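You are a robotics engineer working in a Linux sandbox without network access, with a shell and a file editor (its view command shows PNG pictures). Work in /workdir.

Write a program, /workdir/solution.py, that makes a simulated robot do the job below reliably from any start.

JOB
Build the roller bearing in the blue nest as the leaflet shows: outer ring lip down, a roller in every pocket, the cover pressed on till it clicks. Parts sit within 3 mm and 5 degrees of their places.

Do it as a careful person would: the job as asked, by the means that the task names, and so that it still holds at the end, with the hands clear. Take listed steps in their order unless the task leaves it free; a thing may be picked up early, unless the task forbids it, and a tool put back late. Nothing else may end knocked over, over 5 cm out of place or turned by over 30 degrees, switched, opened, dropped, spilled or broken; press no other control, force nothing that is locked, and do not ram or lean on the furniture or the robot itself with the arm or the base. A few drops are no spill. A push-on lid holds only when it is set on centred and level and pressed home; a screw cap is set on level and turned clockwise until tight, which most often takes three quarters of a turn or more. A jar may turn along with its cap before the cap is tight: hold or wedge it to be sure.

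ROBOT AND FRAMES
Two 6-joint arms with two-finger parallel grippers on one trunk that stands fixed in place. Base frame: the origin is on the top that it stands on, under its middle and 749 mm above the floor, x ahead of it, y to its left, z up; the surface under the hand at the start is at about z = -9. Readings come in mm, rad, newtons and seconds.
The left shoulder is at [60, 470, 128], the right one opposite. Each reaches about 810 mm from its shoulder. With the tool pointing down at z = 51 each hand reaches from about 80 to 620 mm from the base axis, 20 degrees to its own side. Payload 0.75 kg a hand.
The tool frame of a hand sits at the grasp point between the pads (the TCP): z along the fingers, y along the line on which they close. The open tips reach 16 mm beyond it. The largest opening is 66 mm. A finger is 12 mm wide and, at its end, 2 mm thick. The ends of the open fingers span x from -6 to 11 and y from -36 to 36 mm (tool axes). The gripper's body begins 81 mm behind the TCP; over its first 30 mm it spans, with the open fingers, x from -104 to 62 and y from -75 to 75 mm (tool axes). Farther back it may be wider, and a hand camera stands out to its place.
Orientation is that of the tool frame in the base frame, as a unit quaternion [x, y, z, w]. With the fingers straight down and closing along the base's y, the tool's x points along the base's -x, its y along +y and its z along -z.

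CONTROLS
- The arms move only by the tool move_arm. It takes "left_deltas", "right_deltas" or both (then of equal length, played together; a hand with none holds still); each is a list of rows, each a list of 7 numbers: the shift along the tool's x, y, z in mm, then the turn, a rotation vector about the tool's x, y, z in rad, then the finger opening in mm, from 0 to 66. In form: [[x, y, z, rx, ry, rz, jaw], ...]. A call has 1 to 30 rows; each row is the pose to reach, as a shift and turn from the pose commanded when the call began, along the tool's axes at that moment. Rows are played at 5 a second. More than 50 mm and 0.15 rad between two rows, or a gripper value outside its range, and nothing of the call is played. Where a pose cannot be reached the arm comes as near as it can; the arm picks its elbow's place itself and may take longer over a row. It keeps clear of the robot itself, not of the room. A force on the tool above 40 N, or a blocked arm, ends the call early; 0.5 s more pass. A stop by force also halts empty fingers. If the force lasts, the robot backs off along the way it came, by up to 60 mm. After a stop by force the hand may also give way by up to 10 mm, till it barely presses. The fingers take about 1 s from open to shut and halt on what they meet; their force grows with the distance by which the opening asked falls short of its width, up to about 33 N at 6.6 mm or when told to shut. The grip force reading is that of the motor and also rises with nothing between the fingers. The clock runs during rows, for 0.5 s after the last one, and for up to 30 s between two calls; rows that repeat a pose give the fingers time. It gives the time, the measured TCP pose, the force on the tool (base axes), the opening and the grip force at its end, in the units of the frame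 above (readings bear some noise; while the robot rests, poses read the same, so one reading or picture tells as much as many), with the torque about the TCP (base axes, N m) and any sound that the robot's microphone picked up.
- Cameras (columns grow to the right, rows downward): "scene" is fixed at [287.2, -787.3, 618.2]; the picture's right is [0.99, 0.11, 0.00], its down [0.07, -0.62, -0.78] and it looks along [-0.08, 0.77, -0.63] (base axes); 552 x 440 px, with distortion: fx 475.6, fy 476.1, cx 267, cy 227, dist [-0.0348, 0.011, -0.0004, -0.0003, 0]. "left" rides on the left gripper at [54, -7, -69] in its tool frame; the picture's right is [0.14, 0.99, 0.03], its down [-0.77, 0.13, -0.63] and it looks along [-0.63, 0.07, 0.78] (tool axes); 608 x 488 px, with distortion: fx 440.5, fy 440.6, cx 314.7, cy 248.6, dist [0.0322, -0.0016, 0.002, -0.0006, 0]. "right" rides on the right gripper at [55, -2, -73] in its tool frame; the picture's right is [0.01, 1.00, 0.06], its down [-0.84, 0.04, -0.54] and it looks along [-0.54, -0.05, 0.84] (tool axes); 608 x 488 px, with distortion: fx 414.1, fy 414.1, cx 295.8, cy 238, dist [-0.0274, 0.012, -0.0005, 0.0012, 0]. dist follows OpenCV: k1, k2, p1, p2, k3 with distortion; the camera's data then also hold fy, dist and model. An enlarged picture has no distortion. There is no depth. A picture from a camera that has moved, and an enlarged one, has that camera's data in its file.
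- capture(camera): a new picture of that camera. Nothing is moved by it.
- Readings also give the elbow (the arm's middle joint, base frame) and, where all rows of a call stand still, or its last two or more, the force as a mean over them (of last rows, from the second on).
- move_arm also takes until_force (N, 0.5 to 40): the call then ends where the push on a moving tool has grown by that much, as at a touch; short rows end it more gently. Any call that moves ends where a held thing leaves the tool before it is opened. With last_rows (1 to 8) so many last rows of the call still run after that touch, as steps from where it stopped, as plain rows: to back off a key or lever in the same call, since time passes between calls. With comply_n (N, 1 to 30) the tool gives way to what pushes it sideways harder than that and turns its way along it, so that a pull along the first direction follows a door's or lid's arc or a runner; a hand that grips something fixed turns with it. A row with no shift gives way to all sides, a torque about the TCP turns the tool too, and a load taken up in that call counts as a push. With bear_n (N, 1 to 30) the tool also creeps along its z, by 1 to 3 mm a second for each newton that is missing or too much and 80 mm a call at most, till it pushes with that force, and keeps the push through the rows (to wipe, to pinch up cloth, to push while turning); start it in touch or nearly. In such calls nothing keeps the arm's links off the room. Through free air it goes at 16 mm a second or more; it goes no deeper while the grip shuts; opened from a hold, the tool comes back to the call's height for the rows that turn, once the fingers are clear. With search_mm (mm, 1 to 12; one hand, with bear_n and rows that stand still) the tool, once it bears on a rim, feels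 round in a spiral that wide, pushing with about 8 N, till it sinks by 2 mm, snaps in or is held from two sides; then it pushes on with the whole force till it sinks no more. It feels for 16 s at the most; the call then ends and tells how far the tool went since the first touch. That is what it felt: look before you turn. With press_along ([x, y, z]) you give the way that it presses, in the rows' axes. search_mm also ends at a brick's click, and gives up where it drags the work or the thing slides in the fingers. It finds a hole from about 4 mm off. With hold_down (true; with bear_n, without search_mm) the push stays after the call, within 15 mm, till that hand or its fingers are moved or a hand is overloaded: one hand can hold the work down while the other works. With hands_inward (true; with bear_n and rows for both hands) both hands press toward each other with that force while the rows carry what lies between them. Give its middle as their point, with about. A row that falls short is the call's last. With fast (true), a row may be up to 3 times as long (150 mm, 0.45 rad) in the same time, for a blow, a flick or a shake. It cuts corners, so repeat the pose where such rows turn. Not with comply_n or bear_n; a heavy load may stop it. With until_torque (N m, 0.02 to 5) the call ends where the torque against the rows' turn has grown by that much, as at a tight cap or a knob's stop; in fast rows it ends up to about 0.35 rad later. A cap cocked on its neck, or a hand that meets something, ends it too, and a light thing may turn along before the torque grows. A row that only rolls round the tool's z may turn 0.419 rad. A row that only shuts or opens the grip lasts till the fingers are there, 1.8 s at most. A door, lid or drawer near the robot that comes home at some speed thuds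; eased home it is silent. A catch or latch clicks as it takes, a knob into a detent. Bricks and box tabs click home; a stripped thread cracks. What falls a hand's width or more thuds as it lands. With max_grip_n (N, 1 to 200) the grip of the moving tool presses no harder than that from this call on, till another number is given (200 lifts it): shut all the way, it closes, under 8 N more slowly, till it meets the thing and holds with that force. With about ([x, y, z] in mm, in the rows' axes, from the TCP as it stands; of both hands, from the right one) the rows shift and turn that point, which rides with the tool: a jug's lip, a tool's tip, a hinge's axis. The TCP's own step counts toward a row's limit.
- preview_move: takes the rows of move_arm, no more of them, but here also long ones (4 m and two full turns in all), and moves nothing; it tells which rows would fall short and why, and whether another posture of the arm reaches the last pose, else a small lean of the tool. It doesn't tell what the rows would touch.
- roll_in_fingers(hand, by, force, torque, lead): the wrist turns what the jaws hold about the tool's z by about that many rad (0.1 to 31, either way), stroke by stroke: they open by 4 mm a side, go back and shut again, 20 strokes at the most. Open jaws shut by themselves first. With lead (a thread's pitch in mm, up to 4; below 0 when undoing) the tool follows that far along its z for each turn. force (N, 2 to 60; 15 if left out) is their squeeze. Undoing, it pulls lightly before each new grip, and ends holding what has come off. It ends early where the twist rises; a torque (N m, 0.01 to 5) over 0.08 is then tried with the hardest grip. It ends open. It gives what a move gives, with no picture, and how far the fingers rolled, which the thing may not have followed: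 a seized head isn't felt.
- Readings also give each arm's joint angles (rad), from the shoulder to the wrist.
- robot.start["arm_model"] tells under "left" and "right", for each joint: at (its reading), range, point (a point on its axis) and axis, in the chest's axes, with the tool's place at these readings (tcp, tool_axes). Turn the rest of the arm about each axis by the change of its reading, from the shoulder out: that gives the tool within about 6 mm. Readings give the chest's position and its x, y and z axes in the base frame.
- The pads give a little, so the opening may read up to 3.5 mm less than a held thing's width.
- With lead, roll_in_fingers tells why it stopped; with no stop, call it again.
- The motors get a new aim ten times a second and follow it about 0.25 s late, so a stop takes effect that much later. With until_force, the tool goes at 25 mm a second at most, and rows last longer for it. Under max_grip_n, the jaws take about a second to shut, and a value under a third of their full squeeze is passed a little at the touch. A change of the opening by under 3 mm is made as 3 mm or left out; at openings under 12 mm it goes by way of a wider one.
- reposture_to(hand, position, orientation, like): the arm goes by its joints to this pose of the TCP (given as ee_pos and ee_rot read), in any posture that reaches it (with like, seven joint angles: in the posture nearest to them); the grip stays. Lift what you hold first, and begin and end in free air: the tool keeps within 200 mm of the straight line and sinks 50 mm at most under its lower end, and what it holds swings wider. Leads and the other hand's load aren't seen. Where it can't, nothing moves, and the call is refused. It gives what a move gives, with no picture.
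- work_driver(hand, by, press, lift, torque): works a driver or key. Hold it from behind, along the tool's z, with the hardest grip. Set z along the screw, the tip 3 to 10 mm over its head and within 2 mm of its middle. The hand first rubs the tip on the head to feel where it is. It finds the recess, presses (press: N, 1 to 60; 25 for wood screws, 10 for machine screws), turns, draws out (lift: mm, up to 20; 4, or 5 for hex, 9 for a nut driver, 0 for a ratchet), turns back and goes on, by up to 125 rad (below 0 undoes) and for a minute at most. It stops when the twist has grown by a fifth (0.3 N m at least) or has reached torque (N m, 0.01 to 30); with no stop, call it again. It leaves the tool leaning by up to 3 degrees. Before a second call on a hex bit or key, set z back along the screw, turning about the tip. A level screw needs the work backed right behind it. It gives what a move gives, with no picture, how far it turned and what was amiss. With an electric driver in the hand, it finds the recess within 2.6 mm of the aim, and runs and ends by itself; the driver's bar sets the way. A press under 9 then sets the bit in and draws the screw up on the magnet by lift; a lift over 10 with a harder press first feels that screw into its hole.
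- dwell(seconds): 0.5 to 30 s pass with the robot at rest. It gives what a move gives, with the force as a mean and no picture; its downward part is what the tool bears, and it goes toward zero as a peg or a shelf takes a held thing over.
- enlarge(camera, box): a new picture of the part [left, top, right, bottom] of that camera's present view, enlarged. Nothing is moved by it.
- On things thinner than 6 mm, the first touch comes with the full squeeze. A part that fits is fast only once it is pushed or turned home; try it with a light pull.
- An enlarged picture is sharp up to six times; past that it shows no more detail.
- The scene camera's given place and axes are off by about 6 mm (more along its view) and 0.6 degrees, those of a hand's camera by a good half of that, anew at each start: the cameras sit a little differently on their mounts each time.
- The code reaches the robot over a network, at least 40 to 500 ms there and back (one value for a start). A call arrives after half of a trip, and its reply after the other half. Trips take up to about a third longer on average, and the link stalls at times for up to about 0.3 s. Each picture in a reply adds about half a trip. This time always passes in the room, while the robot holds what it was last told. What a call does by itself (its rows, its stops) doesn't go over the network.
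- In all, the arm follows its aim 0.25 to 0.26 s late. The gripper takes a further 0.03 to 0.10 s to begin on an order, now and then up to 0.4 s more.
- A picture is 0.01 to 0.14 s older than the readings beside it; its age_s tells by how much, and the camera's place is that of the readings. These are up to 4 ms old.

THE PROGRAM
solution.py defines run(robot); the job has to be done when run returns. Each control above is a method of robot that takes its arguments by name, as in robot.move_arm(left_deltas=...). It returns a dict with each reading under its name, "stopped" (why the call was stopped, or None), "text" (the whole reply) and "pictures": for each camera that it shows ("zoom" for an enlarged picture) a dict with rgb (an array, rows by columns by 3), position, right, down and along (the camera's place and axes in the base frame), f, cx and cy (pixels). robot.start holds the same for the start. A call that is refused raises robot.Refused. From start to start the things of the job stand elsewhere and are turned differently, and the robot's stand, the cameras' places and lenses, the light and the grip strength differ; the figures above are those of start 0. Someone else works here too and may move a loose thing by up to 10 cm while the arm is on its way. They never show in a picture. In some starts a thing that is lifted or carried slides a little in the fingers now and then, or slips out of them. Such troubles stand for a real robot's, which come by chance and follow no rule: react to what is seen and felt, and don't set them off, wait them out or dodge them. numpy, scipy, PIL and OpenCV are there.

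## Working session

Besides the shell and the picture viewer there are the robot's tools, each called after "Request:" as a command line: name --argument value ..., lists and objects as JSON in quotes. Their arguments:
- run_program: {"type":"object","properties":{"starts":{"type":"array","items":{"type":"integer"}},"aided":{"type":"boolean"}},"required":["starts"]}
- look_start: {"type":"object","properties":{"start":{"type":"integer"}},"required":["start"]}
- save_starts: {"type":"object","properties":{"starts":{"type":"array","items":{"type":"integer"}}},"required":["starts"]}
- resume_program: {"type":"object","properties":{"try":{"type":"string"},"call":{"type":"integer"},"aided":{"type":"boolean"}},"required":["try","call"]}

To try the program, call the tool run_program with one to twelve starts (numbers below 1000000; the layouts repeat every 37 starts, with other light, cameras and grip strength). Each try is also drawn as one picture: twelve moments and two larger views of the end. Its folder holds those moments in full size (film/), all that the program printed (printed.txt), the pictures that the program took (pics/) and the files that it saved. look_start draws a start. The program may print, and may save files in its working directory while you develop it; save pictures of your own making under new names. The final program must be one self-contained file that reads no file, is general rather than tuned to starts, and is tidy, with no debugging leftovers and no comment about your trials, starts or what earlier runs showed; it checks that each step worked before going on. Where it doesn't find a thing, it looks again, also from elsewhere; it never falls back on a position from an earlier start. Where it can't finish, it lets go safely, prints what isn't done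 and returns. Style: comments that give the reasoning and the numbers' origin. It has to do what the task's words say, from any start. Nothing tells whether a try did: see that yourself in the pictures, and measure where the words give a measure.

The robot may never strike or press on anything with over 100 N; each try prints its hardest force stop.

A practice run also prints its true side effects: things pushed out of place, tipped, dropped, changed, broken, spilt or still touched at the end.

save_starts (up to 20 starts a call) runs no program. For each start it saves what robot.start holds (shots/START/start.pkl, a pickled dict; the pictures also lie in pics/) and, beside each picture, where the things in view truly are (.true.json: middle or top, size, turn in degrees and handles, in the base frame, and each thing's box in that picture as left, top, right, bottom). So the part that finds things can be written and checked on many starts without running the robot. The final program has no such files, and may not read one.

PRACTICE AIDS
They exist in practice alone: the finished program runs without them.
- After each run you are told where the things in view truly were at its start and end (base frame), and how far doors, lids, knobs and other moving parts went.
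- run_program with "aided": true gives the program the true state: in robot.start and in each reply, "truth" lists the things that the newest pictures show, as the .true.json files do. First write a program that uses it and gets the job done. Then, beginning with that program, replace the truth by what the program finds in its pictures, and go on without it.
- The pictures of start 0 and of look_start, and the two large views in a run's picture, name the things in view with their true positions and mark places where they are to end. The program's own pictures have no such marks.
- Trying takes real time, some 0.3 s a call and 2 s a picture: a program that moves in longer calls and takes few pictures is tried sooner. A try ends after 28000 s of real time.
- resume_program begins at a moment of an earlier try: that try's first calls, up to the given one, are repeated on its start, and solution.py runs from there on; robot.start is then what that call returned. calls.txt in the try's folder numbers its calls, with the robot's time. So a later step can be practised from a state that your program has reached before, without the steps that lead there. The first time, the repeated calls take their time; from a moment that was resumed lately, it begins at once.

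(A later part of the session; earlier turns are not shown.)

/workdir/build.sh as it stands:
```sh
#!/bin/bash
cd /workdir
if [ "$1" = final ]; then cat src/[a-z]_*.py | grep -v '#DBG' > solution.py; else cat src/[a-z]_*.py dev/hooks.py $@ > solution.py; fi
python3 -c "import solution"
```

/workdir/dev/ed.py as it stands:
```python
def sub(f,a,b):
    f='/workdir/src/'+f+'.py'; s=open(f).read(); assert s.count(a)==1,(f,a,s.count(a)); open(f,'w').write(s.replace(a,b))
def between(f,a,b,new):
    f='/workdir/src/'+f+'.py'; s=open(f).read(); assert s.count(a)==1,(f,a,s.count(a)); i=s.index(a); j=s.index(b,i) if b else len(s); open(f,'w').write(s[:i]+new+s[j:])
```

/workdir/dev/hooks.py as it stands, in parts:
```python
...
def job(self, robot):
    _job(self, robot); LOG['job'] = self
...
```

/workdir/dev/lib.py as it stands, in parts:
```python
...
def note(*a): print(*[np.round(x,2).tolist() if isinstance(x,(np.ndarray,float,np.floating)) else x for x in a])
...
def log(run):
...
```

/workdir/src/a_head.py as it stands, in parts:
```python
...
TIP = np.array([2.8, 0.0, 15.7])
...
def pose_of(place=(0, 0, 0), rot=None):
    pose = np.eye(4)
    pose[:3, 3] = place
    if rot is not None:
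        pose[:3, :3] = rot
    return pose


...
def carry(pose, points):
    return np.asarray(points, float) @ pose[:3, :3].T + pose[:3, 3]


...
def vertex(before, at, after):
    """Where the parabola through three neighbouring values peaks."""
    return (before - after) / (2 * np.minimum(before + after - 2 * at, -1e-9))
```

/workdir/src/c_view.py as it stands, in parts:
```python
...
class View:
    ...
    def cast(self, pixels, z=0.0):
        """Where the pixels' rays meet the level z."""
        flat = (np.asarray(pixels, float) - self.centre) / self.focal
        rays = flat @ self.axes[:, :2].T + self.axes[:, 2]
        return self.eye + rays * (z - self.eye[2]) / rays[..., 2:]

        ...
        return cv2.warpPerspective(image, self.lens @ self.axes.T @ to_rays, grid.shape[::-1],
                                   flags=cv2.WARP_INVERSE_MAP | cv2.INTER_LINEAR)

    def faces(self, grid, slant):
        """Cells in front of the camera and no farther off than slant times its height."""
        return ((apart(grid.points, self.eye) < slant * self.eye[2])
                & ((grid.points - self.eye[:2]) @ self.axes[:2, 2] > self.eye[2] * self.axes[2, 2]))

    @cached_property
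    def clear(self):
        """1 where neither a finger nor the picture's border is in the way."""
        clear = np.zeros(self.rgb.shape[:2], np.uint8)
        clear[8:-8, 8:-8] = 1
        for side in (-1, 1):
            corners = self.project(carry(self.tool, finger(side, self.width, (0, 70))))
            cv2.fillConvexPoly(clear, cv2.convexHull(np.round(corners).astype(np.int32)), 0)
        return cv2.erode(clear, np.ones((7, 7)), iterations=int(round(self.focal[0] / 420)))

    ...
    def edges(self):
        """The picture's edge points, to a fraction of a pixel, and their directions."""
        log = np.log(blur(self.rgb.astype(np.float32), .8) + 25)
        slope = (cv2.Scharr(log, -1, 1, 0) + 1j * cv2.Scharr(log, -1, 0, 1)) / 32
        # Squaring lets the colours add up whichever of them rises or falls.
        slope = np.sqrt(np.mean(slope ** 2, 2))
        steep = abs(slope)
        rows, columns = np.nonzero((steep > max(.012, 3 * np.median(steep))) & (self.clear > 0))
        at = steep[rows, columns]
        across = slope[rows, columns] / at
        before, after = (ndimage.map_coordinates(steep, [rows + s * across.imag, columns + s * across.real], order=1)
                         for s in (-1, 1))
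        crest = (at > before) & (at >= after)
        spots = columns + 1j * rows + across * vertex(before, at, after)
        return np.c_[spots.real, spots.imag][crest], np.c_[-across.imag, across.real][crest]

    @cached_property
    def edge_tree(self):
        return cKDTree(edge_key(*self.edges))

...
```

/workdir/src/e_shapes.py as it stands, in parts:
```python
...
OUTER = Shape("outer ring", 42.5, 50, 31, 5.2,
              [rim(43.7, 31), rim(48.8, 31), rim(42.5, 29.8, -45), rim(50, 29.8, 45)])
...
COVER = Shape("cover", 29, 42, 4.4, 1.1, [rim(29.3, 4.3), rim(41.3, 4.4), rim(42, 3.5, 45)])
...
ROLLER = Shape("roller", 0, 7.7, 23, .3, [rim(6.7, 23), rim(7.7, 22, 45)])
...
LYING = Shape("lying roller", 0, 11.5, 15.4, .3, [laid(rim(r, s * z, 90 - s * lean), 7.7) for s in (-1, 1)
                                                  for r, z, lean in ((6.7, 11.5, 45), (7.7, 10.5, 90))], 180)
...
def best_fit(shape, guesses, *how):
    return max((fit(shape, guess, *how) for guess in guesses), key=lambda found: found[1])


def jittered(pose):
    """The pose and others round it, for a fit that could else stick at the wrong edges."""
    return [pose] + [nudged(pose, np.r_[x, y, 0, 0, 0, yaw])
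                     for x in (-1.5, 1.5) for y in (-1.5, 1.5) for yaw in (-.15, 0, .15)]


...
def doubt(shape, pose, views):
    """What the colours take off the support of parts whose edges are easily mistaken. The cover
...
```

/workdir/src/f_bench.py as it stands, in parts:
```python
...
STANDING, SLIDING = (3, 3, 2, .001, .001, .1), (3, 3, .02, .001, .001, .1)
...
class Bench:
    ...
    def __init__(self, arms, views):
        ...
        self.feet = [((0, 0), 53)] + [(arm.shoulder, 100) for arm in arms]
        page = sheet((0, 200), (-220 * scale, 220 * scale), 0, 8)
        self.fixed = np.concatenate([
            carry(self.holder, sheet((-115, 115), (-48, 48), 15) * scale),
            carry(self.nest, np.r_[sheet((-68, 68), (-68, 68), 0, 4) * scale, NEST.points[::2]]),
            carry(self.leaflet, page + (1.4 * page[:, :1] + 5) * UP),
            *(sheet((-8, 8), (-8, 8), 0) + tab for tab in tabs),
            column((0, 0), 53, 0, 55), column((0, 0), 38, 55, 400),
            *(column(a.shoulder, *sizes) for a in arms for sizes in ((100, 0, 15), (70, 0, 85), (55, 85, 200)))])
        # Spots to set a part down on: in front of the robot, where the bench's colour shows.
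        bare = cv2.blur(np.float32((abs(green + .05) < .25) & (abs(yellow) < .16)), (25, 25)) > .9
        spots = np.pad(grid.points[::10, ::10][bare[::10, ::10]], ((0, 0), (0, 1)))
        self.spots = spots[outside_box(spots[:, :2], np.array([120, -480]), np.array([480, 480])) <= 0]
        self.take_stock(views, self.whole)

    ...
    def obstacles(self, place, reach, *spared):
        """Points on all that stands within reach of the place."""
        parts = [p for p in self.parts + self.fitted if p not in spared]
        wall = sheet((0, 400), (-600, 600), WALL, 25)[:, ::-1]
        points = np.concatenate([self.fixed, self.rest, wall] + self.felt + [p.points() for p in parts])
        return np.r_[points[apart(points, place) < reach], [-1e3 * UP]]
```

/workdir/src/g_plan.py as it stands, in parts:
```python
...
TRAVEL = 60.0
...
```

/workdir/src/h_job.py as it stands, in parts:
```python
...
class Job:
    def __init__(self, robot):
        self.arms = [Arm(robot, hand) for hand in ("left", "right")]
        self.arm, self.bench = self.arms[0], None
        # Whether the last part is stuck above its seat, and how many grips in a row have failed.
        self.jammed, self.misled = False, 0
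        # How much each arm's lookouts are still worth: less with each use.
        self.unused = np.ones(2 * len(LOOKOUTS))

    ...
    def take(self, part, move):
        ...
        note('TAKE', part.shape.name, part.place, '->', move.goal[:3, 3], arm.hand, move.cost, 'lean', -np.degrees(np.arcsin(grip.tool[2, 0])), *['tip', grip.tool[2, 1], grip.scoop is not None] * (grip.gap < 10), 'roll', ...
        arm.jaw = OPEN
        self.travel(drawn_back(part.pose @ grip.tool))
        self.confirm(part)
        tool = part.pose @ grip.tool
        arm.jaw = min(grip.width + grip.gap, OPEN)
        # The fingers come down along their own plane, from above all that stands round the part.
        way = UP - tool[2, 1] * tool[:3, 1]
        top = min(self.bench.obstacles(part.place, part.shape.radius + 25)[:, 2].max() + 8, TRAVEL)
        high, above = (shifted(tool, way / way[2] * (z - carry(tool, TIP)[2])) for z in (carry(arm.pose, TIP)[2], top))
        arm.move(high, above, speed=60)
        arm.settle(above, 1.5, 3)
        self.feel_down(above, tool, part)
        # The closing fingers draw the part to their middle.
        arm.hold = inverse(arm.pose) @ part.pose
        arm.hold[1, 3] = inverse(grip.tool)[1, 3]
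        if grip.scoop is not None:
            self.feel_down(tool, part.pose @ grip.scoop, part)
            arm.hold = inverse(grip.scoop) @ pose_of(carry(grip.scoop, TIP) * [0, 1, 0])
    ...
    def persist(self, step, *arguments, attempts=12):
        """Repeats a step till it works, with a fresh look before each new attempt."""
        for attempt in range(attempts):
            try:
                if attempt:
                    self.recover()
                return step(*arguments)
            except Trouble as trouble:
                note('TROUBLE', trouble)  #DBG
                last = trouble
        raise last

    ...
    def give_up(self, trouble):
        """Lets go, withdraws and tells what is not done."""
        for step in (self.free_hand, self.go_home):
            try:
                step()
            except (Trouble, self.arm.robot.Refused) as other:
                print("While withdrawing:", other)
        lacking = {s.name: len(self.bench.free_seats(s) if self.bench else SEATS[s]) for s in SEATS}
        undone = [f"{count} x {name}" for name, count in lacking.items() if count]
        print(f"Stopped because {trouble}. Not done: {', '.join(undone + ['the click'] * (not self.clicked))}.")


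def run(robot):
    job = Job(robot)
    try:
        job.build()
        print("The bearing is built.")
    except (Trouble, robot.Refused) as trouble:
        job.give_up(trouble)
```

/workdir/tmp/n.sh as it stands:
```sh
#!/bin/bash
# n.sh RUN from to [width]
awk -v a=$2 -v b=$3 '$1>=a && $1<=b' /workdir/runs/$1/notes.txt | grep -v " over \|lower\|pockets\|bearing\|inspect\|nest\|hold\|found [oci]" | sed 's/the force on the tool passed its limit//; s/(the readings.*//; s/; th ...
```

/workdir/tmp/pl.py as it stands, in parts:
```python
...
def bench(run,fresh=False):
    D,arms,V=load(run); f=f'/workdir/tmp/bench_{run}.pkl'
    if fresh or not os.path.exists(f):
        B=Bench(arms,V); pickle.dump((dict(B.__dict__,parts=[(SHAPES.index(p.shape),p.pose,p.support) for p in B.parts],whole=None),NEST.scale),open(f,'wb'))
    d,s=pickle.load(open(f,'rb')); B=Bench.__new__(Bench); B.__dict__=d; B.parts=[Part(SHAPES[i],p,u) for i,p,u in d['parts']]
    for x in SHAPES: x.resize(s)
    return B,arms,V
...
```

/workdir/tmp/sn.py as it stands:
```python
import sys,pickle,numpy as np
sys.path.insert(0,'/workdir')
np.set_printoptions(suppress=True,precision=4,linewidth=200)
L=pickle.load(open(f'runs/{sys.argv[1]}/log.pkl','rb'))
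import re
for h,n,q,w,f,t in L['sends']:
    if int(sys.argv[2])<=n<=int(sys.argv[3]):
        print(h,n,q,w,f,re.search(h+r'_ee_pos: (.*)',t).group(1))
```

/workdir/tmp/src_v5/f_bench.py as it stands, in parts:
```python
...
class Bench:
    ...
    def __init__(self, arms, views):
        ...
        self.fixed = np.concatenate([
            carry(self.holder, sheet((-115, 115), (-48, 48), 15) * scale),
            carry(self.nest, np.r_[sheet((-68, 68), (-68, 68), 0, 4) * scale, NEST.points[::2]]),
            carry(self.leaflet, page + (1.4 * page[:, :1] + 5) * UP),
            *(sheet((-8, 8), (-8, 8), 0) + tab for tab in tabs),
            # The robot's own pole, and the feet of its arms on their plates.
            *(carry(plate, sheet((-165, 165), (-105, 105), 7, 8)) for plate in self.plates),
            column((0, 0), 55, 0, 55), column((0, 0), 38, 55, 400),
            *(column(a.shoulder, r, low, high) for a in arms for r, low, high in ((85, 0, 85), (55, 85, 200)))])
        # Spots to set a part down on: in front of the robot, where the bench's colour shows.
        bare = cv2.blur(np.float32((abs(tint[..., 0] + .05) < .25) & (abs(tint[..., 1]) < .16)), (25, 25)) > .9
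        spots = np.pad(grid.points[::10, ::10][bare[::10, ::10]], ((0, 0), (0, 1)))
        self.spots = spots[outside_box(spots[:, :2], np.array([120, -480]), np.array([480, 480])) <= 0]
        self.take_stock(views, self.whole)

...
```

Request:
run_program --starts '[1001,1002,1003,1006,1007,1008,1009,1010,1012,1013]'

```text
start 1001: the program ran to its end; ended at 804 s after 509 calls; force stops 0; side effects: none; picture: runs/035_start1001/film.png
truly, at the start (base frame, mm): outer ring middle [84.0, 239.0, 13.0], turned -64.0 degrees; brass cage middle [401.0, 220.0, 11.0], turned 129.0 degrees; bearing roller middle [431.0, 6.0, 9.0], turned -119.0 degrees; bearing roller middle [447.0, -47.0, 9.0], turned -95.0 degrees; bearing roller middle [334.0, 174.0, 13.0], turned 46.0 degrees; bearing roller middle [347.0, -330.0, 9.0], turned -47.0 degrees; bearing roller middle [206.0, -18.0, 9.0], turned -44.0 degrees; bearing roller middle [403.0, 107.0, 9.0], turned -66.0 degrees; bearing roller middle [386.0, -8.0, 9.0], turned 44.0 degrees; bearing roller middle [181.0, -318.0, 9.0], turned -15.0 degrees; bearing roller middle [445.0, -188.0, 9.0], turned 127.0 degrees; bearing roller middle [201.0, -104.0, 9.0], turned -134.0 degrees; inner ring middle [370.0, 455.0, 13.0], turned -156.0 degrees; brass cage cover middle [421.0, 337.0, 12.0], turned 139.0 degrees; roller holder middle [310.0, -153.0, 5.0], turned -88.0 degrees; wooden rest middle [419.0, 342.0, 4.0], turned -62.0 degrees
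truly, at the end (base frame, mm): outer ring middle [291.0, 92.0, 24.0], turned -33.0 degrees; brass cage middle [291.0, 92.0, 22.0], turned 118.0 degrees; bearing roller middle [260.0, 107.0, 23.0], turned -121.0 degrees; bearing roller middle [267.0, 68.0, 23.0], turned -84.0 degrees; bearing roller middle [295.0, 125.0, 23.0], turned 46.0 degrees; bearing roller middle [257.0, 86.0, 23.0], turned -17.0 degrees; bearing roller middle [314.0, 116.0, 23.0], turned -32.0 degrees; bearing roller middle [274.0, 122.0, 23.0], turned -72.0 degrees; bearing roller middle [286.0, 58.0, 23.0], turned 54.0 degrees; bearing roller middle [321.0, 77.0, 23.0], turned 87.0 degrees; bearing roller middle [307.0, 62.0, 23.0], turned 157.0 degrees; bearing roller middle [324.0, 98.0, 23.0], turned -115.0 degrees; inner ring middle [291.0, 92.0, 24.0], turned 157.0 degrees; brass cage cover middle [291.0, 92.0, 37.0], turned 150.0 degrees; wooden rest middle [419.0, 342.0, 4.0], turned -62.0 degrees; roller holder middle [310.0, -153.0, 5.0], turned -88.0 degrees
The bearing is built.
fitted 14 click True circles 4 presses 0 stops 0
 77 the fingers do not get round the roller

start 1002: the program ran to its end; ended at 747 s after 442 calls; force stops 0; side effects: none; picture: runs/035_start1002/film.png
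truly, at the start (base frame, mm): outer ring middle [255.0, 355.0, 11.0], turned 107.0 degrees; brass cage middle [406.0, 148.0, 8.0], turned -60.0 degrees; bearing roller middle [135.0, -91.0, 7.0], turned -141.0 degrees; bearing roller middle [338.0, -221.0, 7.0], turned 151.0 degrees; bearing roller middle [352.0, -271.0, 7.0], turned 6.0 degrees; bearing roller middle [63.0, -71.0, 7.0], turned 20.0 degrees; bearing roller middle [367.0, -343.0, 7.0], turned -110.0 degrees; bearing roller middle [325.0, -51.0, 7.0], turned -72.0 degrees; bearing roller middle [292.0, 30.0, 18.0], turned -60.0 degrees; bearing roller middle [102.0, -6.0, 7.0], turned -51.0 degrees; bearing roller middle [90.0, 60.0, 7.0], turned 56.0 degrees; bearing roller middle [381.0, -29.0, 7.0], turned -110.0 degrees; inner ring middle [128.0, 248.0, 11.0], turned -106.0 degrees; brass cage cover middle [374.0, 244.0, 11.0], turned -58.0 degrees; wooden rest middle [376.0, 240.0, 2.0], turned -52.0 degrees; roller holder middle [238.0, -190.0, 3.0], turned -89.0 degrees
truly, at the end (base frame, mm): outer ring middle [231.0, 66.0, 22.0], turned 81.0 degrees; brass cage middle [231.0, 66.0, 20.0], turned -98.0 degrees; bearing roller middle [200.0, 81.0, 21.0], turned -135.0 degrees; bearing roller middle [226.0, 32.0, 21.0], turned -177.0 degrees; bearing roller middle [247.0, 36.0, 21.0], turned 29.0 degrees; bearing roller middle [261.0, 51.0, 21.0], turned -68.0 degrees; bearing roller middle [197.0, 60.0, 21.0], turned -64.0 degrees; bearing roller middle [254.0, 90.0, 21.0], turned -49.0 degrees; bearing roller middle [264.0, 72.0, 21.0], turned -72.0 degrees; bearing roller middle [236.0, 99.0, 21.0], turned -126.0 degrees; bearing roller middle [215.0, 96.0, 21.0], turned 0.0 degrees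; bearing roller middle [207.0, 41.0, 21.0], turned -106.0 degrees; inner ring middle [230.0, 66.0, 22.0], turned -110.0 degrees; brass cage cover middle [231.0, 66.0, 35.0], turned -93.0 degrees; wooden rest middle [377.0, 239.0, 2.0], turned -53.0 degrees; roller holder middle [238.0, -190.0, 3.0], turned -89.0 degrees
The bearing is built.
fitted 14 click True circles 3 presses 0 stops 0
 53 the cage is not where it was seen

start 1003: the program ran to its end; ended at 882 s after 480 calls; force stops 0; side effects: none; picture: runs/035_start1003/film.png
truly, at the start (base frame, mm): outer ring middle [207.0, 107.0, 14.0], turned 78.0 degrees; brass cage middle [121.0, 266.0, 12.0], turned 95.0 degrees; bearing roller middle [173.0, 0.0, 10.0], turned -143.0 degrees; bearing roller middle [149.0, -364.0, 10.0], turned 83.0 degrees; bearing roller middle [180.0, -327.0, 10.0], turned 123.0 degrees; bearing roller middle [377.0, -23.0, 10.0], turned 112.0 degrees; bearing roller middle [400.0, -300.0, 10.0], turned -100.0 degrees; bearing roller middle [122.0, -126.0, 10.0], turned 94.0 degrees; bearing roller middle [389.0, -338.0, 10.0], turned 122.0 degrees; bearing roller middle [374.0, -169.0, 10.0], turned 123.0 degrees; bearing roller middle [392.0, -418.0, 10.0], turned 111.0 degrees; bearing roller middle [29.0, -183.0, 10.0], turned -108.0 degrees; inner ring middle [366.0, 52.0, 14.0], turned 116.0 degrees; brass cage cover middle [525.0, 156.0, 13.0], turned 107.0 degrees; leaflet middle [580.0, -254.0, 142.0], turned -105.0 degrees; roller holder middle [245.0, -302.0, 6.0], turned -92.0 degrees
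truly, at the end (base frame, mm): outer ring middle [271.0, -69.0, 26.0], turned 117.0 degrees; brass cage middle [271.0, -69.0, 23.0], turned 93.0 degrees; bearing roller middle [303.0, -57.0, 25.0], turned -167.0 degrees; bearing roller middle [290.0, -40.0, 25.0], turned 115.0 degrees; bearing roller middle [239.0, -81.0, 25.0], turned 153.0 degrees; bearing roller middle [238.0, -60.0, 25.0], turned 131.0 degrees; bearing roller middle [305.0, -78.0, 25.0], turned -158.0 degrees; inner ring middle [271.0, -69.0, 26.0], turned 94.0 degrees; brass cage cover middle [271.0, -69.0, 39.0], turned 75.0 degrees; roller holder middle [245.0, -302.0, 6.0], turned -92.0 degrees; leaflet middle [580.0, -254.0, 142.0], turned -105.0 degrees; wooden rest middle [528.0, 160.0, 5.0], turned -59.0 degrees
The bearing is built.
fitted 14 click True circles 1 presses 1 stops 0
 84 the fingers did not close on the roller

start 1006: the program ran to its end; ended at 838 s after 492 calls; force stops 0; side effects: none; picture: runs/035_start1006/film.png
truly, at the start (base frame, mm): outer ring middle [29.0, 226.0, 5.0], turned -165.0 degrees; brass cage middle [188.0, 262.0, 3.0], turned -114.0 degrees; bearing roller middle [135.0, -40.0, -2.0], turned -11.0 degrees; bearing roller middle [334.0, 182.0, 2.0], turned -34.0 degrees; bearing roller middle [355.0, -91.0, 2.0], turned 145.0 degrees; bearing roller middle [224.0, -340.0, 2.0], turned 154.0 degrees; bearing roller middle [28.0, -332.0, 2.0], turned -134.0 degrees; bearing roller middle [279.0, -230.0, 2.0], turned -8.0 degrees; bearing roller middle [40.0, -130.0, 2.0], turned -4.0 degrees; bearing roller middle [187.0, 25.0, 13.0], turned -76.0 degrees; bearing roller middle [335.0, 44.0, 2.0], turned -173.0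 degrees; inner ring middle [333.0, -18.0, 5.0], turned 165.0 degrees; brass cage cover middle [338.0, 342.0, 4.0], turned -70.0 degrees; leaflet middle [554.0, 57.0, 115.0], turned -106.0 degrees; roller holder middle [172.0, -227.0, -2.0], turned -92.0 degrees; wooden rest middle [344.0, 342.0, -4.0], turned -54.0 degrees
truly, at the end (base frame, mm): outer ring middle [202.0, 61.0, 17.0], turned -133.0 degrees; brass cage middle [202.0, 61.0, 15.0], turned -131.0 degrees; bearing roller middle [224.0, 87.0, 16.0], turned 102.0 degrees; bearing roller middle [172.0, 74.0, 16.0], turned -66.0 degrees; bearing roller middle [220.0, 32.0, 16.0], turned 159.0 degrees; bearing roller middle [169.0, 54.0, 16.0], turned -8.0 degrees; bearing roller middle [235.0, 69.0, 16.0], turned 153.0 degrees; bearing roller middle [234.0, 48.0, 16.0], turned 0.0 degrees; bearing roller middle [185.0, 90.0, 16.0], turned -70.0 degrees; bearing roller middle [205.0, 95.0, 16.0], turned 171.0 degrees; inner ring middle [202.0, 60.0, 17.0], turned 171.0 degrees; brass cage cover middle [202.0, 61.0, 30.0], turned -93.0 degrees; wooden rest middle [344.0, 342.0, -4.0], turned -54.0 degrees; roller holder middle [172.0, -227.0, -2.0], turned -92.0 degrees
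The bearing is built.
fitted 14 click True circles 0 presses 0 stops 0

start 1007: the program ran to its end; ended at 703 s after 388 calls; force stops 0; side effects: none; picture: runs/035_start1007/film.png
truly, at the start (base frame, mm): outer ring middle [384.0, 25.0, 14.0], turned 18.0 degrees; brass cage middle [205.0, 442.0, 12.0], turned 47.0 degrees; bearing roller middle [330.0, 199.0, 11.0], turned -156.0 degrees; bearing roller middle [285.0, -79.0, 11.0], turned 62.0 degrees; bearing roller middle [355.0, -154.0, 11.0], turned 21.0 degrees; bearing roller middle [457.0, -20.0, 11.0], turned -57.0 degrees; bearing roller middle [447.0, -271.0, 11.0], turned -19.0 degrees; bearing roller middle [24.0, -117.0, 11.0], turned 126.0 degrees; bearing roller middle [115.0, -28.0, 11.0], turned 145.0 degrees; bearing roller middle [204.0, -90.0, 11.0], turned -23.0 degrees; bearing roller middle [130.0, -139.0, 11.0], turned 76.0 degrees; inner ring middle [207.0, 162.0, 14.0], turned -17.0 degrees; brass cage cover middle [348.0, 308.0, 13.0], turned -57.0 degrees; roller holder middle [266.0, -227.0, 7.0], turned -85.0 degrees; leaflet middle [607.0, 21.0, 132.0], turned -85.0 degrees; wooden rest middle [346.0, 309.0, 5.0], turned -67.0 degrees
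truly, at the end (base frame, mm): outer ring middle [246.0, 22.0, 25.0], turned -60.0 degrees; brass cage middle [247.0, 22.0, 23.0], turned -61.0 degrees; bearing roller middle [231.0, 51.0, 25.0], turned 180.0 degrees; bearing roller middle [217.0, 36.0, 25.0], turned 63.0 degrees; bearing roller middle [263.0, -7.0, 25.0], turned 37.0 degrees; bearing roller middle [243.0, -11.0, 25.0], turned -37.0 degrees; bearing roller middle [224.0, -2.0, 25.0], turned 12.0 degrees; bearing roller middle [117.0, -88.0, 11.0], turned 126.0 degrees; bearing roller middle [277.0, 8.0, 25.0], turned 143.0 degrees; bearing roller middle [251.0, 55.0, 25.0], turned 134.0 degrees; bearing roller middle [214.0, 16.0, 25.0], turned -35.0 degrees; bearing roller middle [280.0, 28.0, 25.0], turned 57.0 degrees; inner ring middle [207.0, 162.0, 14.0], turned -17.0 degrees; brass cage cover middle [348.0, 308.0, 13.0], turned -57.0 degrees; roller holder middle [266.0, -227.0, 7.0], turned -85.0 degrees; wooden rest middle [346.0, 309.0, 5.0], turned -67.0 degrees
^^^^^^^^^^^^^^^^^^^^^^^^^^^^^^
  File "solution.py", line 743, in best_fit
    return max((fit(shape, guess, *how) for guess in guesses), key=lambda found: found[1])
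  File "solution.py", line 743, in <genexpr>
    return max((fit(shape, guess, *how) for guess in guesses), key=lambda found: found[1])
                ~~~^^^^^^^^^^^^^^^^^^^^
  File "solution.py", line 730, in fit
    points, across, miss = view.match(shape, pose)
                           ~~~~~~~~~~^^^^^^^^^^^^^
  File "solution.py", line 496, in match
    spots, runs = (e[self.edge_tree.query(edge_key(pixels, along))[1]] for e in self.edges)
    ^^^^^^^^^^^
  File "solution.py", line 496, in <genexpr>
    spots, runs = (e[self.edge_tree.query(edge_key(pixels, along))[1]] for e in self.edges)
                   ~^^^^^^^^^^^^^^^^^^^^^^^^^^^^^^^^^^^^^^^^^^^^^^^^^^
IndexError: index 0 is out of bounds for axis 0 with size 0

fitted 11 click False circles 4 presses 0 stops 0

start 1008: the program ran to its end; ended at 842 s after 460 calls; force stops 0; side effects: none; picture: runs/035_start1008/film.png
truly, at the start (base frame, mm): outer ring middle [436.0, -16.0, 6.0], turned 14.0 degrees; brass cage middle [127.0, 149.0, 4.0], turned -78.0 degrees; bearing roller middle [420.0, 112.0, 2.0], turned 68.0 degrees; bearing roller middle [341.0, -47.0, 14.0], turned -134.0 degrees; bearing roller middle [471.0, -114.0, 2.0], turned -12.0 degrees; bearing roller middle [392.0, -164.0, 2.0], turned -109.0 degrees; bearing roller middle [401.0, -246.0, 2.0], turned 118.0 degrees; bearing roller middle [395.0, -317.0, 2.0], turned 14.0 degrees; bearing roller middle [378.0, -101.0, 2.0], turned -23.0 degrees; bearing roller middle [242.0, 55.0, 14.0], turned 72.0 degrees; bearing roller middle [189.0, -477.0, 2.0], turned -44.0 degrees; bearing roller middle [191.0, -63.0, 2.0], turned 44.0 degrees; inner ring middle [326.0, 188.0, 6.0], turned -30.0 degrees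; brass cage cover middle [354.0, 335.0, 5.0], turned 78.0 degrees; wooden rest middle [355.0, 337.0, -3.0], turned -124.0 degrees; roller holder middle [282.0, -257.0, -2.0], turned -96.0 degrees
truly, at the end (base frame, mm): outer ring middle [288.0, 0.0, 18.0], turned -18.0 degrees; brass cage middle [288.0, 1.0, 16.0], turned 15.0 degrees; bearing roller middle [269.0, 30.0, 17.0], turned 52.0 degrees; bearing roller middle [286.0, -35.0, 17.0], turned -165.0 degrees; bearing roller middle [254.0, -8.0, 17.0], turned 13.0 degrees; bearing roller middle [255.0, 13.0, 17.0], turned -80.0 degrees; bearing roller middle [290.0, 36.0, 17.0], turned 142.0 degrees; bearing roller middle [266.0, -27.0, 17.0], turned 61.0 degrees; bearing roller middle [308.0, -29.0, 17.0], turned -6.0 degrees; bearing roller middle [310.0, 28.0, 17.0], turned 78.0 degrees; bearing roller middle [322.0, 10.0, 17.0], turned 136.0 degrees; bearing roller middle [321.0, -12.0, 17.0], turned 34.0 degrees; inner ring middle [288.0, 1.0, 18.0], turned -53.0 degrees; brass cage cover middle [288.0, 1.0, 31.0], turned 18.0 degrees; wooden rest middle [354.0, 337.0, -3.0], turned -126.0 degrees; roller holder middle [282.0, -257.0, -2.0], turned -96.0 degrees
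The bearing is built.
fitted 14 click True circles 3 presses 0 stops 0

start 1009: the program ran to its end; ended at 707 s after 456 calls; force stops 0; side effects: none; picture: runs/035_start1009/film.png
truly, at the start (base frame, mm): outer ring middle [189.0, 228.0, 9.0], turned -90.0 degrees; brass cage middle [421.0, 193.0, 7.0], turned 46.0 degrees; bearing roller middle [424.0, -189.0, 5.0], turned 104.0 degrees; bearing roller middle [467.0, 77.0, 5.0], turned -166.0 degrees; bearing roller middle [290.0, -39.0, 5.0], turned -144.0 degrees; bearing roller middle [383.0, -114.0, 5.0], turned -42.0 degrees; bearing roller middle [138.0, -23.0, 5.0], turned -66.0 degrees; bearing roller middle [404.0, 38.0, 5.0], turned -128.0 degrees; bearing roller middle [388.0, -385.0, 5.0], turned -70.0 degrees; bearing roller middle [493.0, -284.0, 5.0], turned -124.0 degrees; bearing roller middle [192.0, -337.0, 5.0], turned 59.0 degrees; bearing roller middle [204.0, -157.0, 5.0], turned -83.0 degrees; inner ring middle [147.0, 355.0, 9.0], turned 72.0 degrees; brass cage cover middle [448.0, 325.0, 7.0], turned 89.0 degrees; wooden rest middle [450.0, 325.0, -1.0], turned -94.0 degrees; roller holder middle [301.0, -207.0, 1.0], turned -89.0 degrees
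truly, at the end (base frame, mm): outer ring middle [284.0, 43.0, 21.0], turned -87.0 degrees; brass cage middle [284.0, 43.0, 18.0], turned -12.0 degrees; bearing roller middle [252.0, 29.0, 20.0], turned 113.0 degrees; bearing roller middle [261.0, 70.0, 20.0], turned 168.0 degrees; bearing roller middle [288.0, 8.0, 20.0], turned -41.0 degrees; bearing roller middle [302.0, 74.0, 20.0], turned -41.0 degrees; bearing roller middle [281.0, 78.0, 20.0], turned -149.0 degrees; bearing roller middle [319.0, 36.0, 20.0], turned -24.0 degrees; bearing roller middle [266.0, 13.0, 20.0], turned -105.0 degrees; bearing roller middle [317.0, 58.0, 20.0], turned 5.0 degrees; bearing roller middle [308.0, 17.0, 20.0], turned -90.0 degrees; inner ring middle [285.0, 44.0, 21.0], turned 150.0 degrees; brass cage cover middle [284.0, 43.0, 34.0], turned 113.0 degrees; wooden rest middle [450.0, 325.0, -1.0], turned -94.0 degrees; roller holder middle [301.0, -207.0, 1.0], turned -89.0 degrees
The bearing is built.
fitted 14 click True circles 1 presses 0 stops 0

start 1010: the program ran to its end; ended at 915 s after 491 calls; force stops 0; side effects: none; picture: runs/035_start1010/film.png
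truly, at the start (base frame, mm): outer ring middle [225.0, 304.0, 9.0], turned 38.0 degrees; brass cage middle [205.0, 139.0, 6.0], turned 119.0 degrees; bearing roller middle [270.0, 49.0, 5.0], turned -152.0 degrees; bearing roller middle [166.0, -70.0, 5.0], turned 106.0 degrees; bearing roller middle [428.0, -175.0, 5.0], turned -70.0 degrees; bearing roller middle [383.0, -340.0, 5.0], turned 70.0 degrees; bearing roller middle [408.0, -218.0, 5.0], turned 28.0 degrees; bearing roller middle [466.0, -246.0, 5.0], turned -125.0 degrees; bearing roller middle [321.0, -461.0, 5.0], turned 32.0 degrees; bearing roller middle [304.0, -65.0, 16.0], turned -43.0 degrees; bearing roller middle [206.0, -261.0, 5.0], turned 0.0 degrees; bearing roller middle [232.0, -481.0, 5.0], turned -53.0 degrees; inner ring middle [434.0, 8.0, 9.0], turned 39.0 degrees; brass cage cover middle [379.0, 272.0, 8.0], turned -104.0 degrees; roller holder middle [278.0, -309.0, 1.0], turned -91.0 degrees; leaflet middle [604.0, -138.0, 127.0], turned -92.0 degrees
truly, at the end (base frame, mm): outer ring middle [271.0, -59.0, 20.0], turned -14.0 degrees; brass cage middle [271.0, -59.0, 18.0], turned 119.0 degrees; bearing roller middle [303.0, -75.0, 19.0], turned 97.0 degrees; bearing roller middle [236.0, -66.0, 19.0], turned -52.0 degrees; bearing roller middle [306.0, -52.0, 19.0], turned 108.0 degrees; bearing roller middle [247.0, -85.0, 19.0], turned -35.0 degrees; bearing roller middle [296.0, -33.0, 19.0], turned 8.0 degrees; inner ring middle [271.0, -60.0, 20.0], turned 20.0 degrees; brass cage cover middle [271.0, -59.0, 34.0], turned -68.0 degrees; roller holder middle [278.0, -309.0, 1.0], turned -91.0 degrees; wooden rest middle [374.0, 275.0, -1.0], turned -97.0 degrees
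The bearing is built.
fitted 14 click True circles 1 presses 0 stops 0

start 1012: the program ran to its end; ended at 940 s after 551 calls; force stops 0; side effects: none; picture: runs/035_start1012/film.png
truly, at the start (base frame, mm): outer ring middle [323.0, 210.0, 16.0], turned -99.0 degrees; brass cage middle [393.0, 80.0, 13.0], turned 11.0 degrees; bearing roller middle [241.0, 98.0, 23.0], turned -65.0 degrees; bearing roller middle [175.0, -276.0, 12.0], turned -51.0 degrees; bearing roller middle [378.0, -45.0, 12.0], turned 84.0 degrees; bearing roller middle [314.0, 19.0, 23.0], turned 109.0 degrees; bearing roller middle [164.0, -143.0, 12.0], turned -9.0 degrees; bearing roller middle [152.0, 12.0, 12.0], turned -123.0 degrees; bearing roller middle [253.0, 63.0, 23.0], turned -25.0 degrees; bearing roller middle [287.0, 43.0, 23.0], turned -104.0 degrees; bearing roller middle [91.0, 59.0, 12.0], turned -153.0 degrees; bearing roller middle [174.0, -239.0, 12.0], turned 150.0 degrees; inner ring middle [120.0, 298.0, 16.0], turned 90.0 degrees; brass cage cover middle [307.0, 407.0, 14.0], turned -118.0 degrees; roller holder middle [282.0, -179.0, 8.0], turned -93.0 degrees; wooden rest middle [311.0, 409.0, 6.0], turned -124.0 degrees
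truly, at the end (base frame, mm): outer ring middle [257.0, 67.0, 27.0], turned -114.0 degrees; brass cage middle [257.0, 67.0, 25.0], turned 32.0 degrees; bearing roller middle [248.0, 103.0, 26.0], turned -71.0 degrees; bearing roller middle [285.0, 44.0, 26.0], turned -45.0 degrees; bearing roller middle [243.0, 34.0, 26.0], turned 102.0 degrees; bearing roller middle [229.0, 91.0, 26.0], turned 90.0 degrees; bearing roller middle [265.0, 32.0, 26.0], turned -14.0 degrees; bearing roller middle [287.0, 86.0, 26.0], turned -97.0 degrees; bearing roller middle [271.0, 101.0, 26.0], turned -27.0 degrees; bearing roller middle [221.0, 70.0, 26.0], turned -110.0 degrees; bearing roller middle [226.0, 49.0, 26.0], turned 82.0 degrees; bearing roller middle [293.0, 65.0, 26.0], turned 151.0 degrees; inner ring middle [256.0, 68.0, 27.0], turned 102.0 degrees; brass cage cover middle [257.0, 67.0, 41.0], turned 131.0 degrees; wooden rest middle [310.0, 409.0, 6.0], turned -124.0 degrees; roller holder middle [282.0, -179.0, 8.0], turned -93.0 degrees
The bearing is built.
fitted 14 click True circles 3 presses 2 stops 0

start 1013: the program ran to its end; ended at 810 s after 527 calls; force stops 0; side effects: none; picture: runs/035_start1013/film.png
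truly, at the start (base frame, mm): outer ring middle [139.0, 70.0, 8.0], turned -86.0 degrees; brass cage middle [90.0, 244.0, 6.0], turned 35.0 degrees; bearing roller middle [302.0, -95.0, 5.0], turned 25.0 degrees; bearing roller middle [277.0, 19.0, 16.0], turned 68.0 degrees; bearing roller middle [139.0, -262.0, 5.0], turned -80.0 degrees; bearing roller middle [417.0, -136.0, 5.0], turned -25.0 degrees; bearing roller middle [454.0, -182.0, 5.0], turned -108.0 degrees; bearing roller middle [343.0, -79.0, 8.0], turned -152.0 degrees; bearing roller middle [234.0, -32.0, 16.0], turned -1.0 degrees; bearing roller middle [123.0, -193.0, 5.0], turned 16.0 degrees; bearing roller middle [233.0, -101.0, 5.0], turned -79.0 degrees; bearing roller middle [324.0, -427.0, 5.0], turned 10.0 degrees; inner ring middle [474.0, 42.0, 8.0], turned -120.0 degrees; brass cage cover middle [355.0, 200.0, 9.0], turned -141.0 degrees; wooden rest middle [357.0, 202.0, 0.0], turned -134.0 degrees; roller holder middle [290.0, -256.0, 1.0], turned -80.0 degrees
truly, at the end (base frame, mm): outer ring middle [297.0, 1.0, 20.0], turned -18.0 degrees; brass cage middle [296.0, 2.0, 17.0], turned 57.0 degrees; bearing roller middle [278.0, -27.0, 19.0], turned -87.0 degrees; bearing roller middle [327.0, 14.0, 19.0], turned -153.0 degrees; bearing roller middle [314.0, 30.0, 19.0], turned -41.0 degrees; bearing roller middle [329.0, -7.0, 19.0], turned -89.0 degrees; bearing roller middle [265.0, -10.0, 19.0], turned 75.0 degrees; inner ring middle [296.0, 2.0, 20.0], turned -141.0 degrees; brass cage cover middle [296.0, 2.0, 32.0], turned -60.0 degrees; roller holder middle [290.0, -256.0, 1.0], turned -80.0 degrees; wooden rest middle [357.0, 201.0, 0.0], turned -134.0 degrees
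The bearing is built.
fitted 14 click True circles 2 presses 0 stops 0
 50 the roller is not where it was seen
 67 the fingers do not get round the roller
```

```bash
cd /workdir && tmp/n.sh 035_start1001 76 84 170; echo; tmp/n.sh 035_start1013 46 74 170 | grep -v "at grip \[.\{0,12\}\]\| way"
```

```text
 76 TAKE roller [187.7 -316.9 0.0] -> [323.5 79.8 14.8] right 9.81 lean 24.00 roll [-11.00 1.00]
 77   see [0.4 0.3 0.0] 0.86 0.00
 77    ! right right hand out of reach, approached as far as the arm can: row 2 (row 2: the arm would meet the robot's body; short by 6.0 mm and 0.0 rad)
 77   at grip [-0.6 -0.5 13.5 -0.2 0.2 0.1]
 77 TROUBLE the fingers do not get round the roller
 83 found roller [187.9 -317.2 -0.0] 0.72
 83 TAKE roller [187.9 -317.2 -0.0] -> [323.5 79.8 14.8] right 13.14 lean 24.00 roll [131.00 1.00]
 84   see [0.1 -0.1 0.0] 0.86 0.01
 84   at grip [0.4 0.1 -0.8 -0.2 0.1 0.0]
 84   shut -1.38

 46 found roller [454.0 -186.6 0.0] 0.78
 46 found roller [279.1 16.7 11.4] 0.76
 46 found roller [122.7 -193.2 0.0] 0.76
 46 found roller [344.1 -81.6 3.9] 0.75
 46 found roller [416.7 -139.4 -0.0] 0.73
 46 found roller [235.6 -33.2 11.4] 0.73
 46 found roller [320.1 -430.2 0.0] 0.72
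 46 found roller [302.8 -97.3 0.0] 0.71
 46 found roller [234.2 -102.9 0.0] 0.69
 46 found roller [138.1 -262.4 0.0] 0.66
 49 found roller [279.1 16.8 11.1] 0.79
 49 found roller [235.6 -32.9 11.0] 0.79
 49 TAKE roller [279.1 16.8 11.1] -> [180.0 -140.0 0.0] right 3.75 lean 12.00 roll [0.00 -6.00]
 50   see [-1.6 1.9 0.0] 0.22 1.03
 50 TROUBLE the roller is not where it was seen
 56 found roller [302.9 -97.4 -0.0] 0.67
 56 found roller [344.2 -81.7 3.7] 0.64
 56 found roller [416.8 -139.7 -0.0] 0.64
 56 found roller [236.0 -33.5 10.5] 0.63
 56 found roller [234.1 -102.9 -0.0] 0.62
 56 found roller [338.1 -11.0 11.3] 0.61
 56 TAKE roller [338.1 -11.0 11.3] -> [180.0 -200.0 0.0] right 3.91 lean 12.00 roll [3.00 -12.00]
 57   see [-0.1 0.2 0.0] 0.87 0.00
 57   at grip [0.5 -0.4 -1.1 -0.1 -0.1 -0.1]
 57   shut -1.48
 57   put down [1.1 1.7 1.8 0.8 -0.2 0.0]
 60 found roller [180.7 -199.4 0.0] 0.79
 60 TAKE outer ring [141.6 69.6 0.0] -> [298.6 -1.1 11.7] left 3.77 lean 0.00 roll [1.00 59.00]
 61   see [0.0 0.0 0.0] 0.96 0
 61   lip 0.90
 61   at grip [-0.0 -0.1 -1.0 -0.0 -0.3 -0.4]
 61   shut 0.00
 62     circle [-0.7 0.6 2.4]
 63 TAKE cage [94.2 244.3 0.4] -> [299.0 -1.1 11.7] left 3.52 lean 12.00 roll [1.00 13.00]
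 64   see [0.7 0.3 -0.0] 0.96 0
 64   at grip [0.7 -0.1 -1.0 0.2 -0.3 -0.4]
 64   shut -2.66
 65     drop [0.4 -0.0 1.7]
 66 TAKE roller [180.7 -199.4 0.0] -> [278.7 -27.0 14.8] right 3.17 lean 0.00 roll [-0.00 6.00]
 67   see [0.3 0.2 0.0] 0.86 0.00
 67   at grip [-1.3 -3.5 -2.7 -0.5 0.1 0.5]
 67 TROUBLE the fingers do not get round the roller
 73 found roller [122.4 -193.2 0.0] 0.73
 73 found roller [302.8 -97.3 0.0] 0.69
 73 found roller [181.0 -199.2 -0.0] 0.67
 73 found roller [234.2 -102.9 0.0] 0.67
 73 found roller [137.8 -262.7 -0.0] 0.66
 73 TAKE roller [454.0 -186.6 0.0] -> [278.7 -27.0 14.8] right 3.31 lean 0.00 roll [-3.00 6.00]
 74   see [0.0 0.1 0.0] 0.86 0.00
 74   at grip [-0.9 -0.3 0.5 -0.1 0.0 0.2]
 74   shut -1.48
```

```bash
cd /workdir && python3 - <<'EOF'
import sys; sys.path.insert(0,'dev')
from ed import *
sub('f_bench','(70, 0, 85)','(85, 0, 85)')
EOF
python3 tmp/sn.py 035_start1013 67 67 | cut -c1-150; cat > tmp/st.py <<'EOF'
import sys,re,glob,numpy as np
for r in sys.argv[1:]:
    A=[];O=[]
    for f in glob.glob(f'runs/{r}*/notes.txt'):
        k=0
        for l in open(f):
            if 'at grip' in l: A.append([float(x) for x in re.findall(r'-?\d+\.\d',l)][:3])
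            if ' over ' in l:
                k+=1
                if k%2==0: O.append([float(x) for x in re.findall(r'-?\d+\.\d',l)][:3])
    for n,X in(('grip',A),('over',O)):
        X=np.array(X); h=np.hypot(X[:,0],X[:,1]); print(r,n,len(X),np.percentile(h,[50,90,97,100]).round(1),np.percentile(abs(X[:,2]),[50,90,97,100]).round(1))
EOF
python3 tmp/st.py 023 024 029 034 035
```

```text
right 67 [ 1.1647  0.0223  2.2246 -0.0063  0.8691  0.001 ] 28.1 [-0.1  0.9  4.4] [181.5, -189.9, 39.3]
right 67 [ 1.1645  0.04    2.235  -0.0064  0.841   0.0011] 28.1 [-0.2  1.1  3.5] [181.5, -190.0, 31.6]
right 67 [ 1.1651  0.0607  2.2398 -0.0066  0.8156  0.0019] 28.1 [0.1 0.6 4.3] [181.8, -188.9, 24.3]
right 67 [ 1.166   0.0617  2.2426 -0.0088  0.8057 -0.0045] 28.1 [0.4 3.4 2.9] [182.1, -188.2, 23.4]
right 67 [ 1.1654  0.0592  2.2433 -0.0064  0.8063 -0.0068] 28.1 [ 4.1  7.9 -5.3] [181.9, -188.3, 24.0]
right 67 [ 1.1658  0.0495  2.2536 -0.0064  0.8057 -0.0063] 28.1 [ 4.   7.6 -5.5] [180.6, -191.0, 24.6]
right 67 [ 1.1657  0.0533  2.2613 -0.0074  0.8042 -0.0041] 28.1 [ 0.1 -0.5  2.5] [179.5, -194.0, 21.7]
right 67 [ 1.1663  0.0559  2.2614 -0.0067  0.806  -0.0012] 28.1 [-1.1 -4.3  1. ] [179.0, -194.5, 20.9]
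right 67 [ 1.1658  0.0574  2.2612 -0.0066  0.8046 -0.009 ] 28.1 [-1.8 -4.  -1.7] [179.2, -194.4, 20.5]
right 67 [ 1.1674 -0.0547  2.1929 -0.0038  0.984  -0.0099] 28.1 [-0.8  1.1 -6.6] [178.3, -194.4, 70.0]
right 67 [ 0.892   0.0154  1.7219 -0.0047  1.8999 -0.0533] 65.9 [-5.9 -6.2 -3.3] [227.1, -264.3, 201.7]
023 grip 142 [0.6 0.9 1.  1. ] [0.5 1.  1.2 1.3]
023 over 140 [0.4 0.6 0.7 1.2] [0.7 1.5 1.7 1.9]
024 grip 152 [0.6 0.9 1.  1.4] [0.5 1.1 1.2 1.3]
024 over 140 [0.4 0.6 0.7 1.3] [0.6 1.5 1.9 2.3]
029 grip 168 [0.6 0.9 1.  1. ] [0.5 1.1 1.3 1.4]
029 over 151 [0.5 0.7 0.7 1.9] [0.8 1.5 1.8 1.9]
034 grip 146 [0.6 0.9 1.  1.8] [0.5 1.  1.2 1.5]
034 over 140 [0.4 0.7 0.7 1.1] [0.7 1.5 1.8 2.4]
035 grip 149 [0.6 0.9 0.9 3.7] [ 0.5  1.1  1.3 13.5]
035 over 137 [0.5 0.6 0.7 1.6] [0.8 1.5 1.8 3.1]
```

```bash
cd /workdir && python3 - <<'EOF'
import sys; sys.path.insert(0,'dev')
from ed import *
between('c_view','''        spots = columns + 1j * rows''','''    @cached_property
    def edge_tree''','''        spots = columns + 1j * rows + across * vertex(before, at, after)
        # One more, off the picture, so that even bare bench has a nearest edge.
        spots, across = np.r_[spots[crest], -50], np.r_[across[crest], 1]
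        return np.c_[spots.real, spots.imag], np.c_[-across.imag, across.real]

''')
sub('h_job','''        top = min(self.bench.obstacles(part.place, part.shape.radius + 25)[:, 2].max() + 8, TRAVEL)
''','''        top = min(self.bench.obstacles(part.place, part.shape.radius + 25)[:, 2].max() + 8,
                  carry(arm.pose, TIP)[2] - 5)
''')
sub('h_job','''            except Trouble as trouble:
                note('TROUBLE', trouble)  #DBG''','''            except self.faults as trouble:
                note('TROUBLE', trouble, '' if isinstance(trouble, Trouble) else traceback.format_exc()[-500:])  #DBG''')
sub('h_job','''            except (Trouble, self.arm.robot.Refused) as other:''','''            except self.faults as other:''')
sub('h_job','''    except (Trouble, robot.Refused) as trouble:''','''    except job.faults as trouble:''')
sub('h_job','''        self.arm, self.bench = self.arms[0], None
''','''        self.arm, self.bench = self.arms[0], None
        # A step also fails where a call is refused, or its reckoning has no data to go on.
        self.faults = Trouble, robot.Refused, ValueError, IndexError
''')
EOF
./build.sh; cat > tmp/t1.py <<'EOF'
import sys; sys.path[:0]=['/workdir/dev']
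from lib import *
D=log('035_start1007'); v=D['view'](len(D['views'])); print(v.edges)
p=pose_of(v.cast(np.array(v.rgb.shape[1::-1])/2,12)*[1,1,0])
for s in (ROLLER,LYING,COVER,OUTER): r=best_fit(s,jittered(p),[v],SLIDING); print(r[1],doubt(s,r[0],[v]))
EOF
python3 tmp/t1.py
```

```text
(array([[-50.,   0.]]), array([[-0.,  1.]], dtype=float32))
0.0 0.27710371017456054
0.0 0.2771579746156931
0.0 0.577262020111084
0.0 0
```

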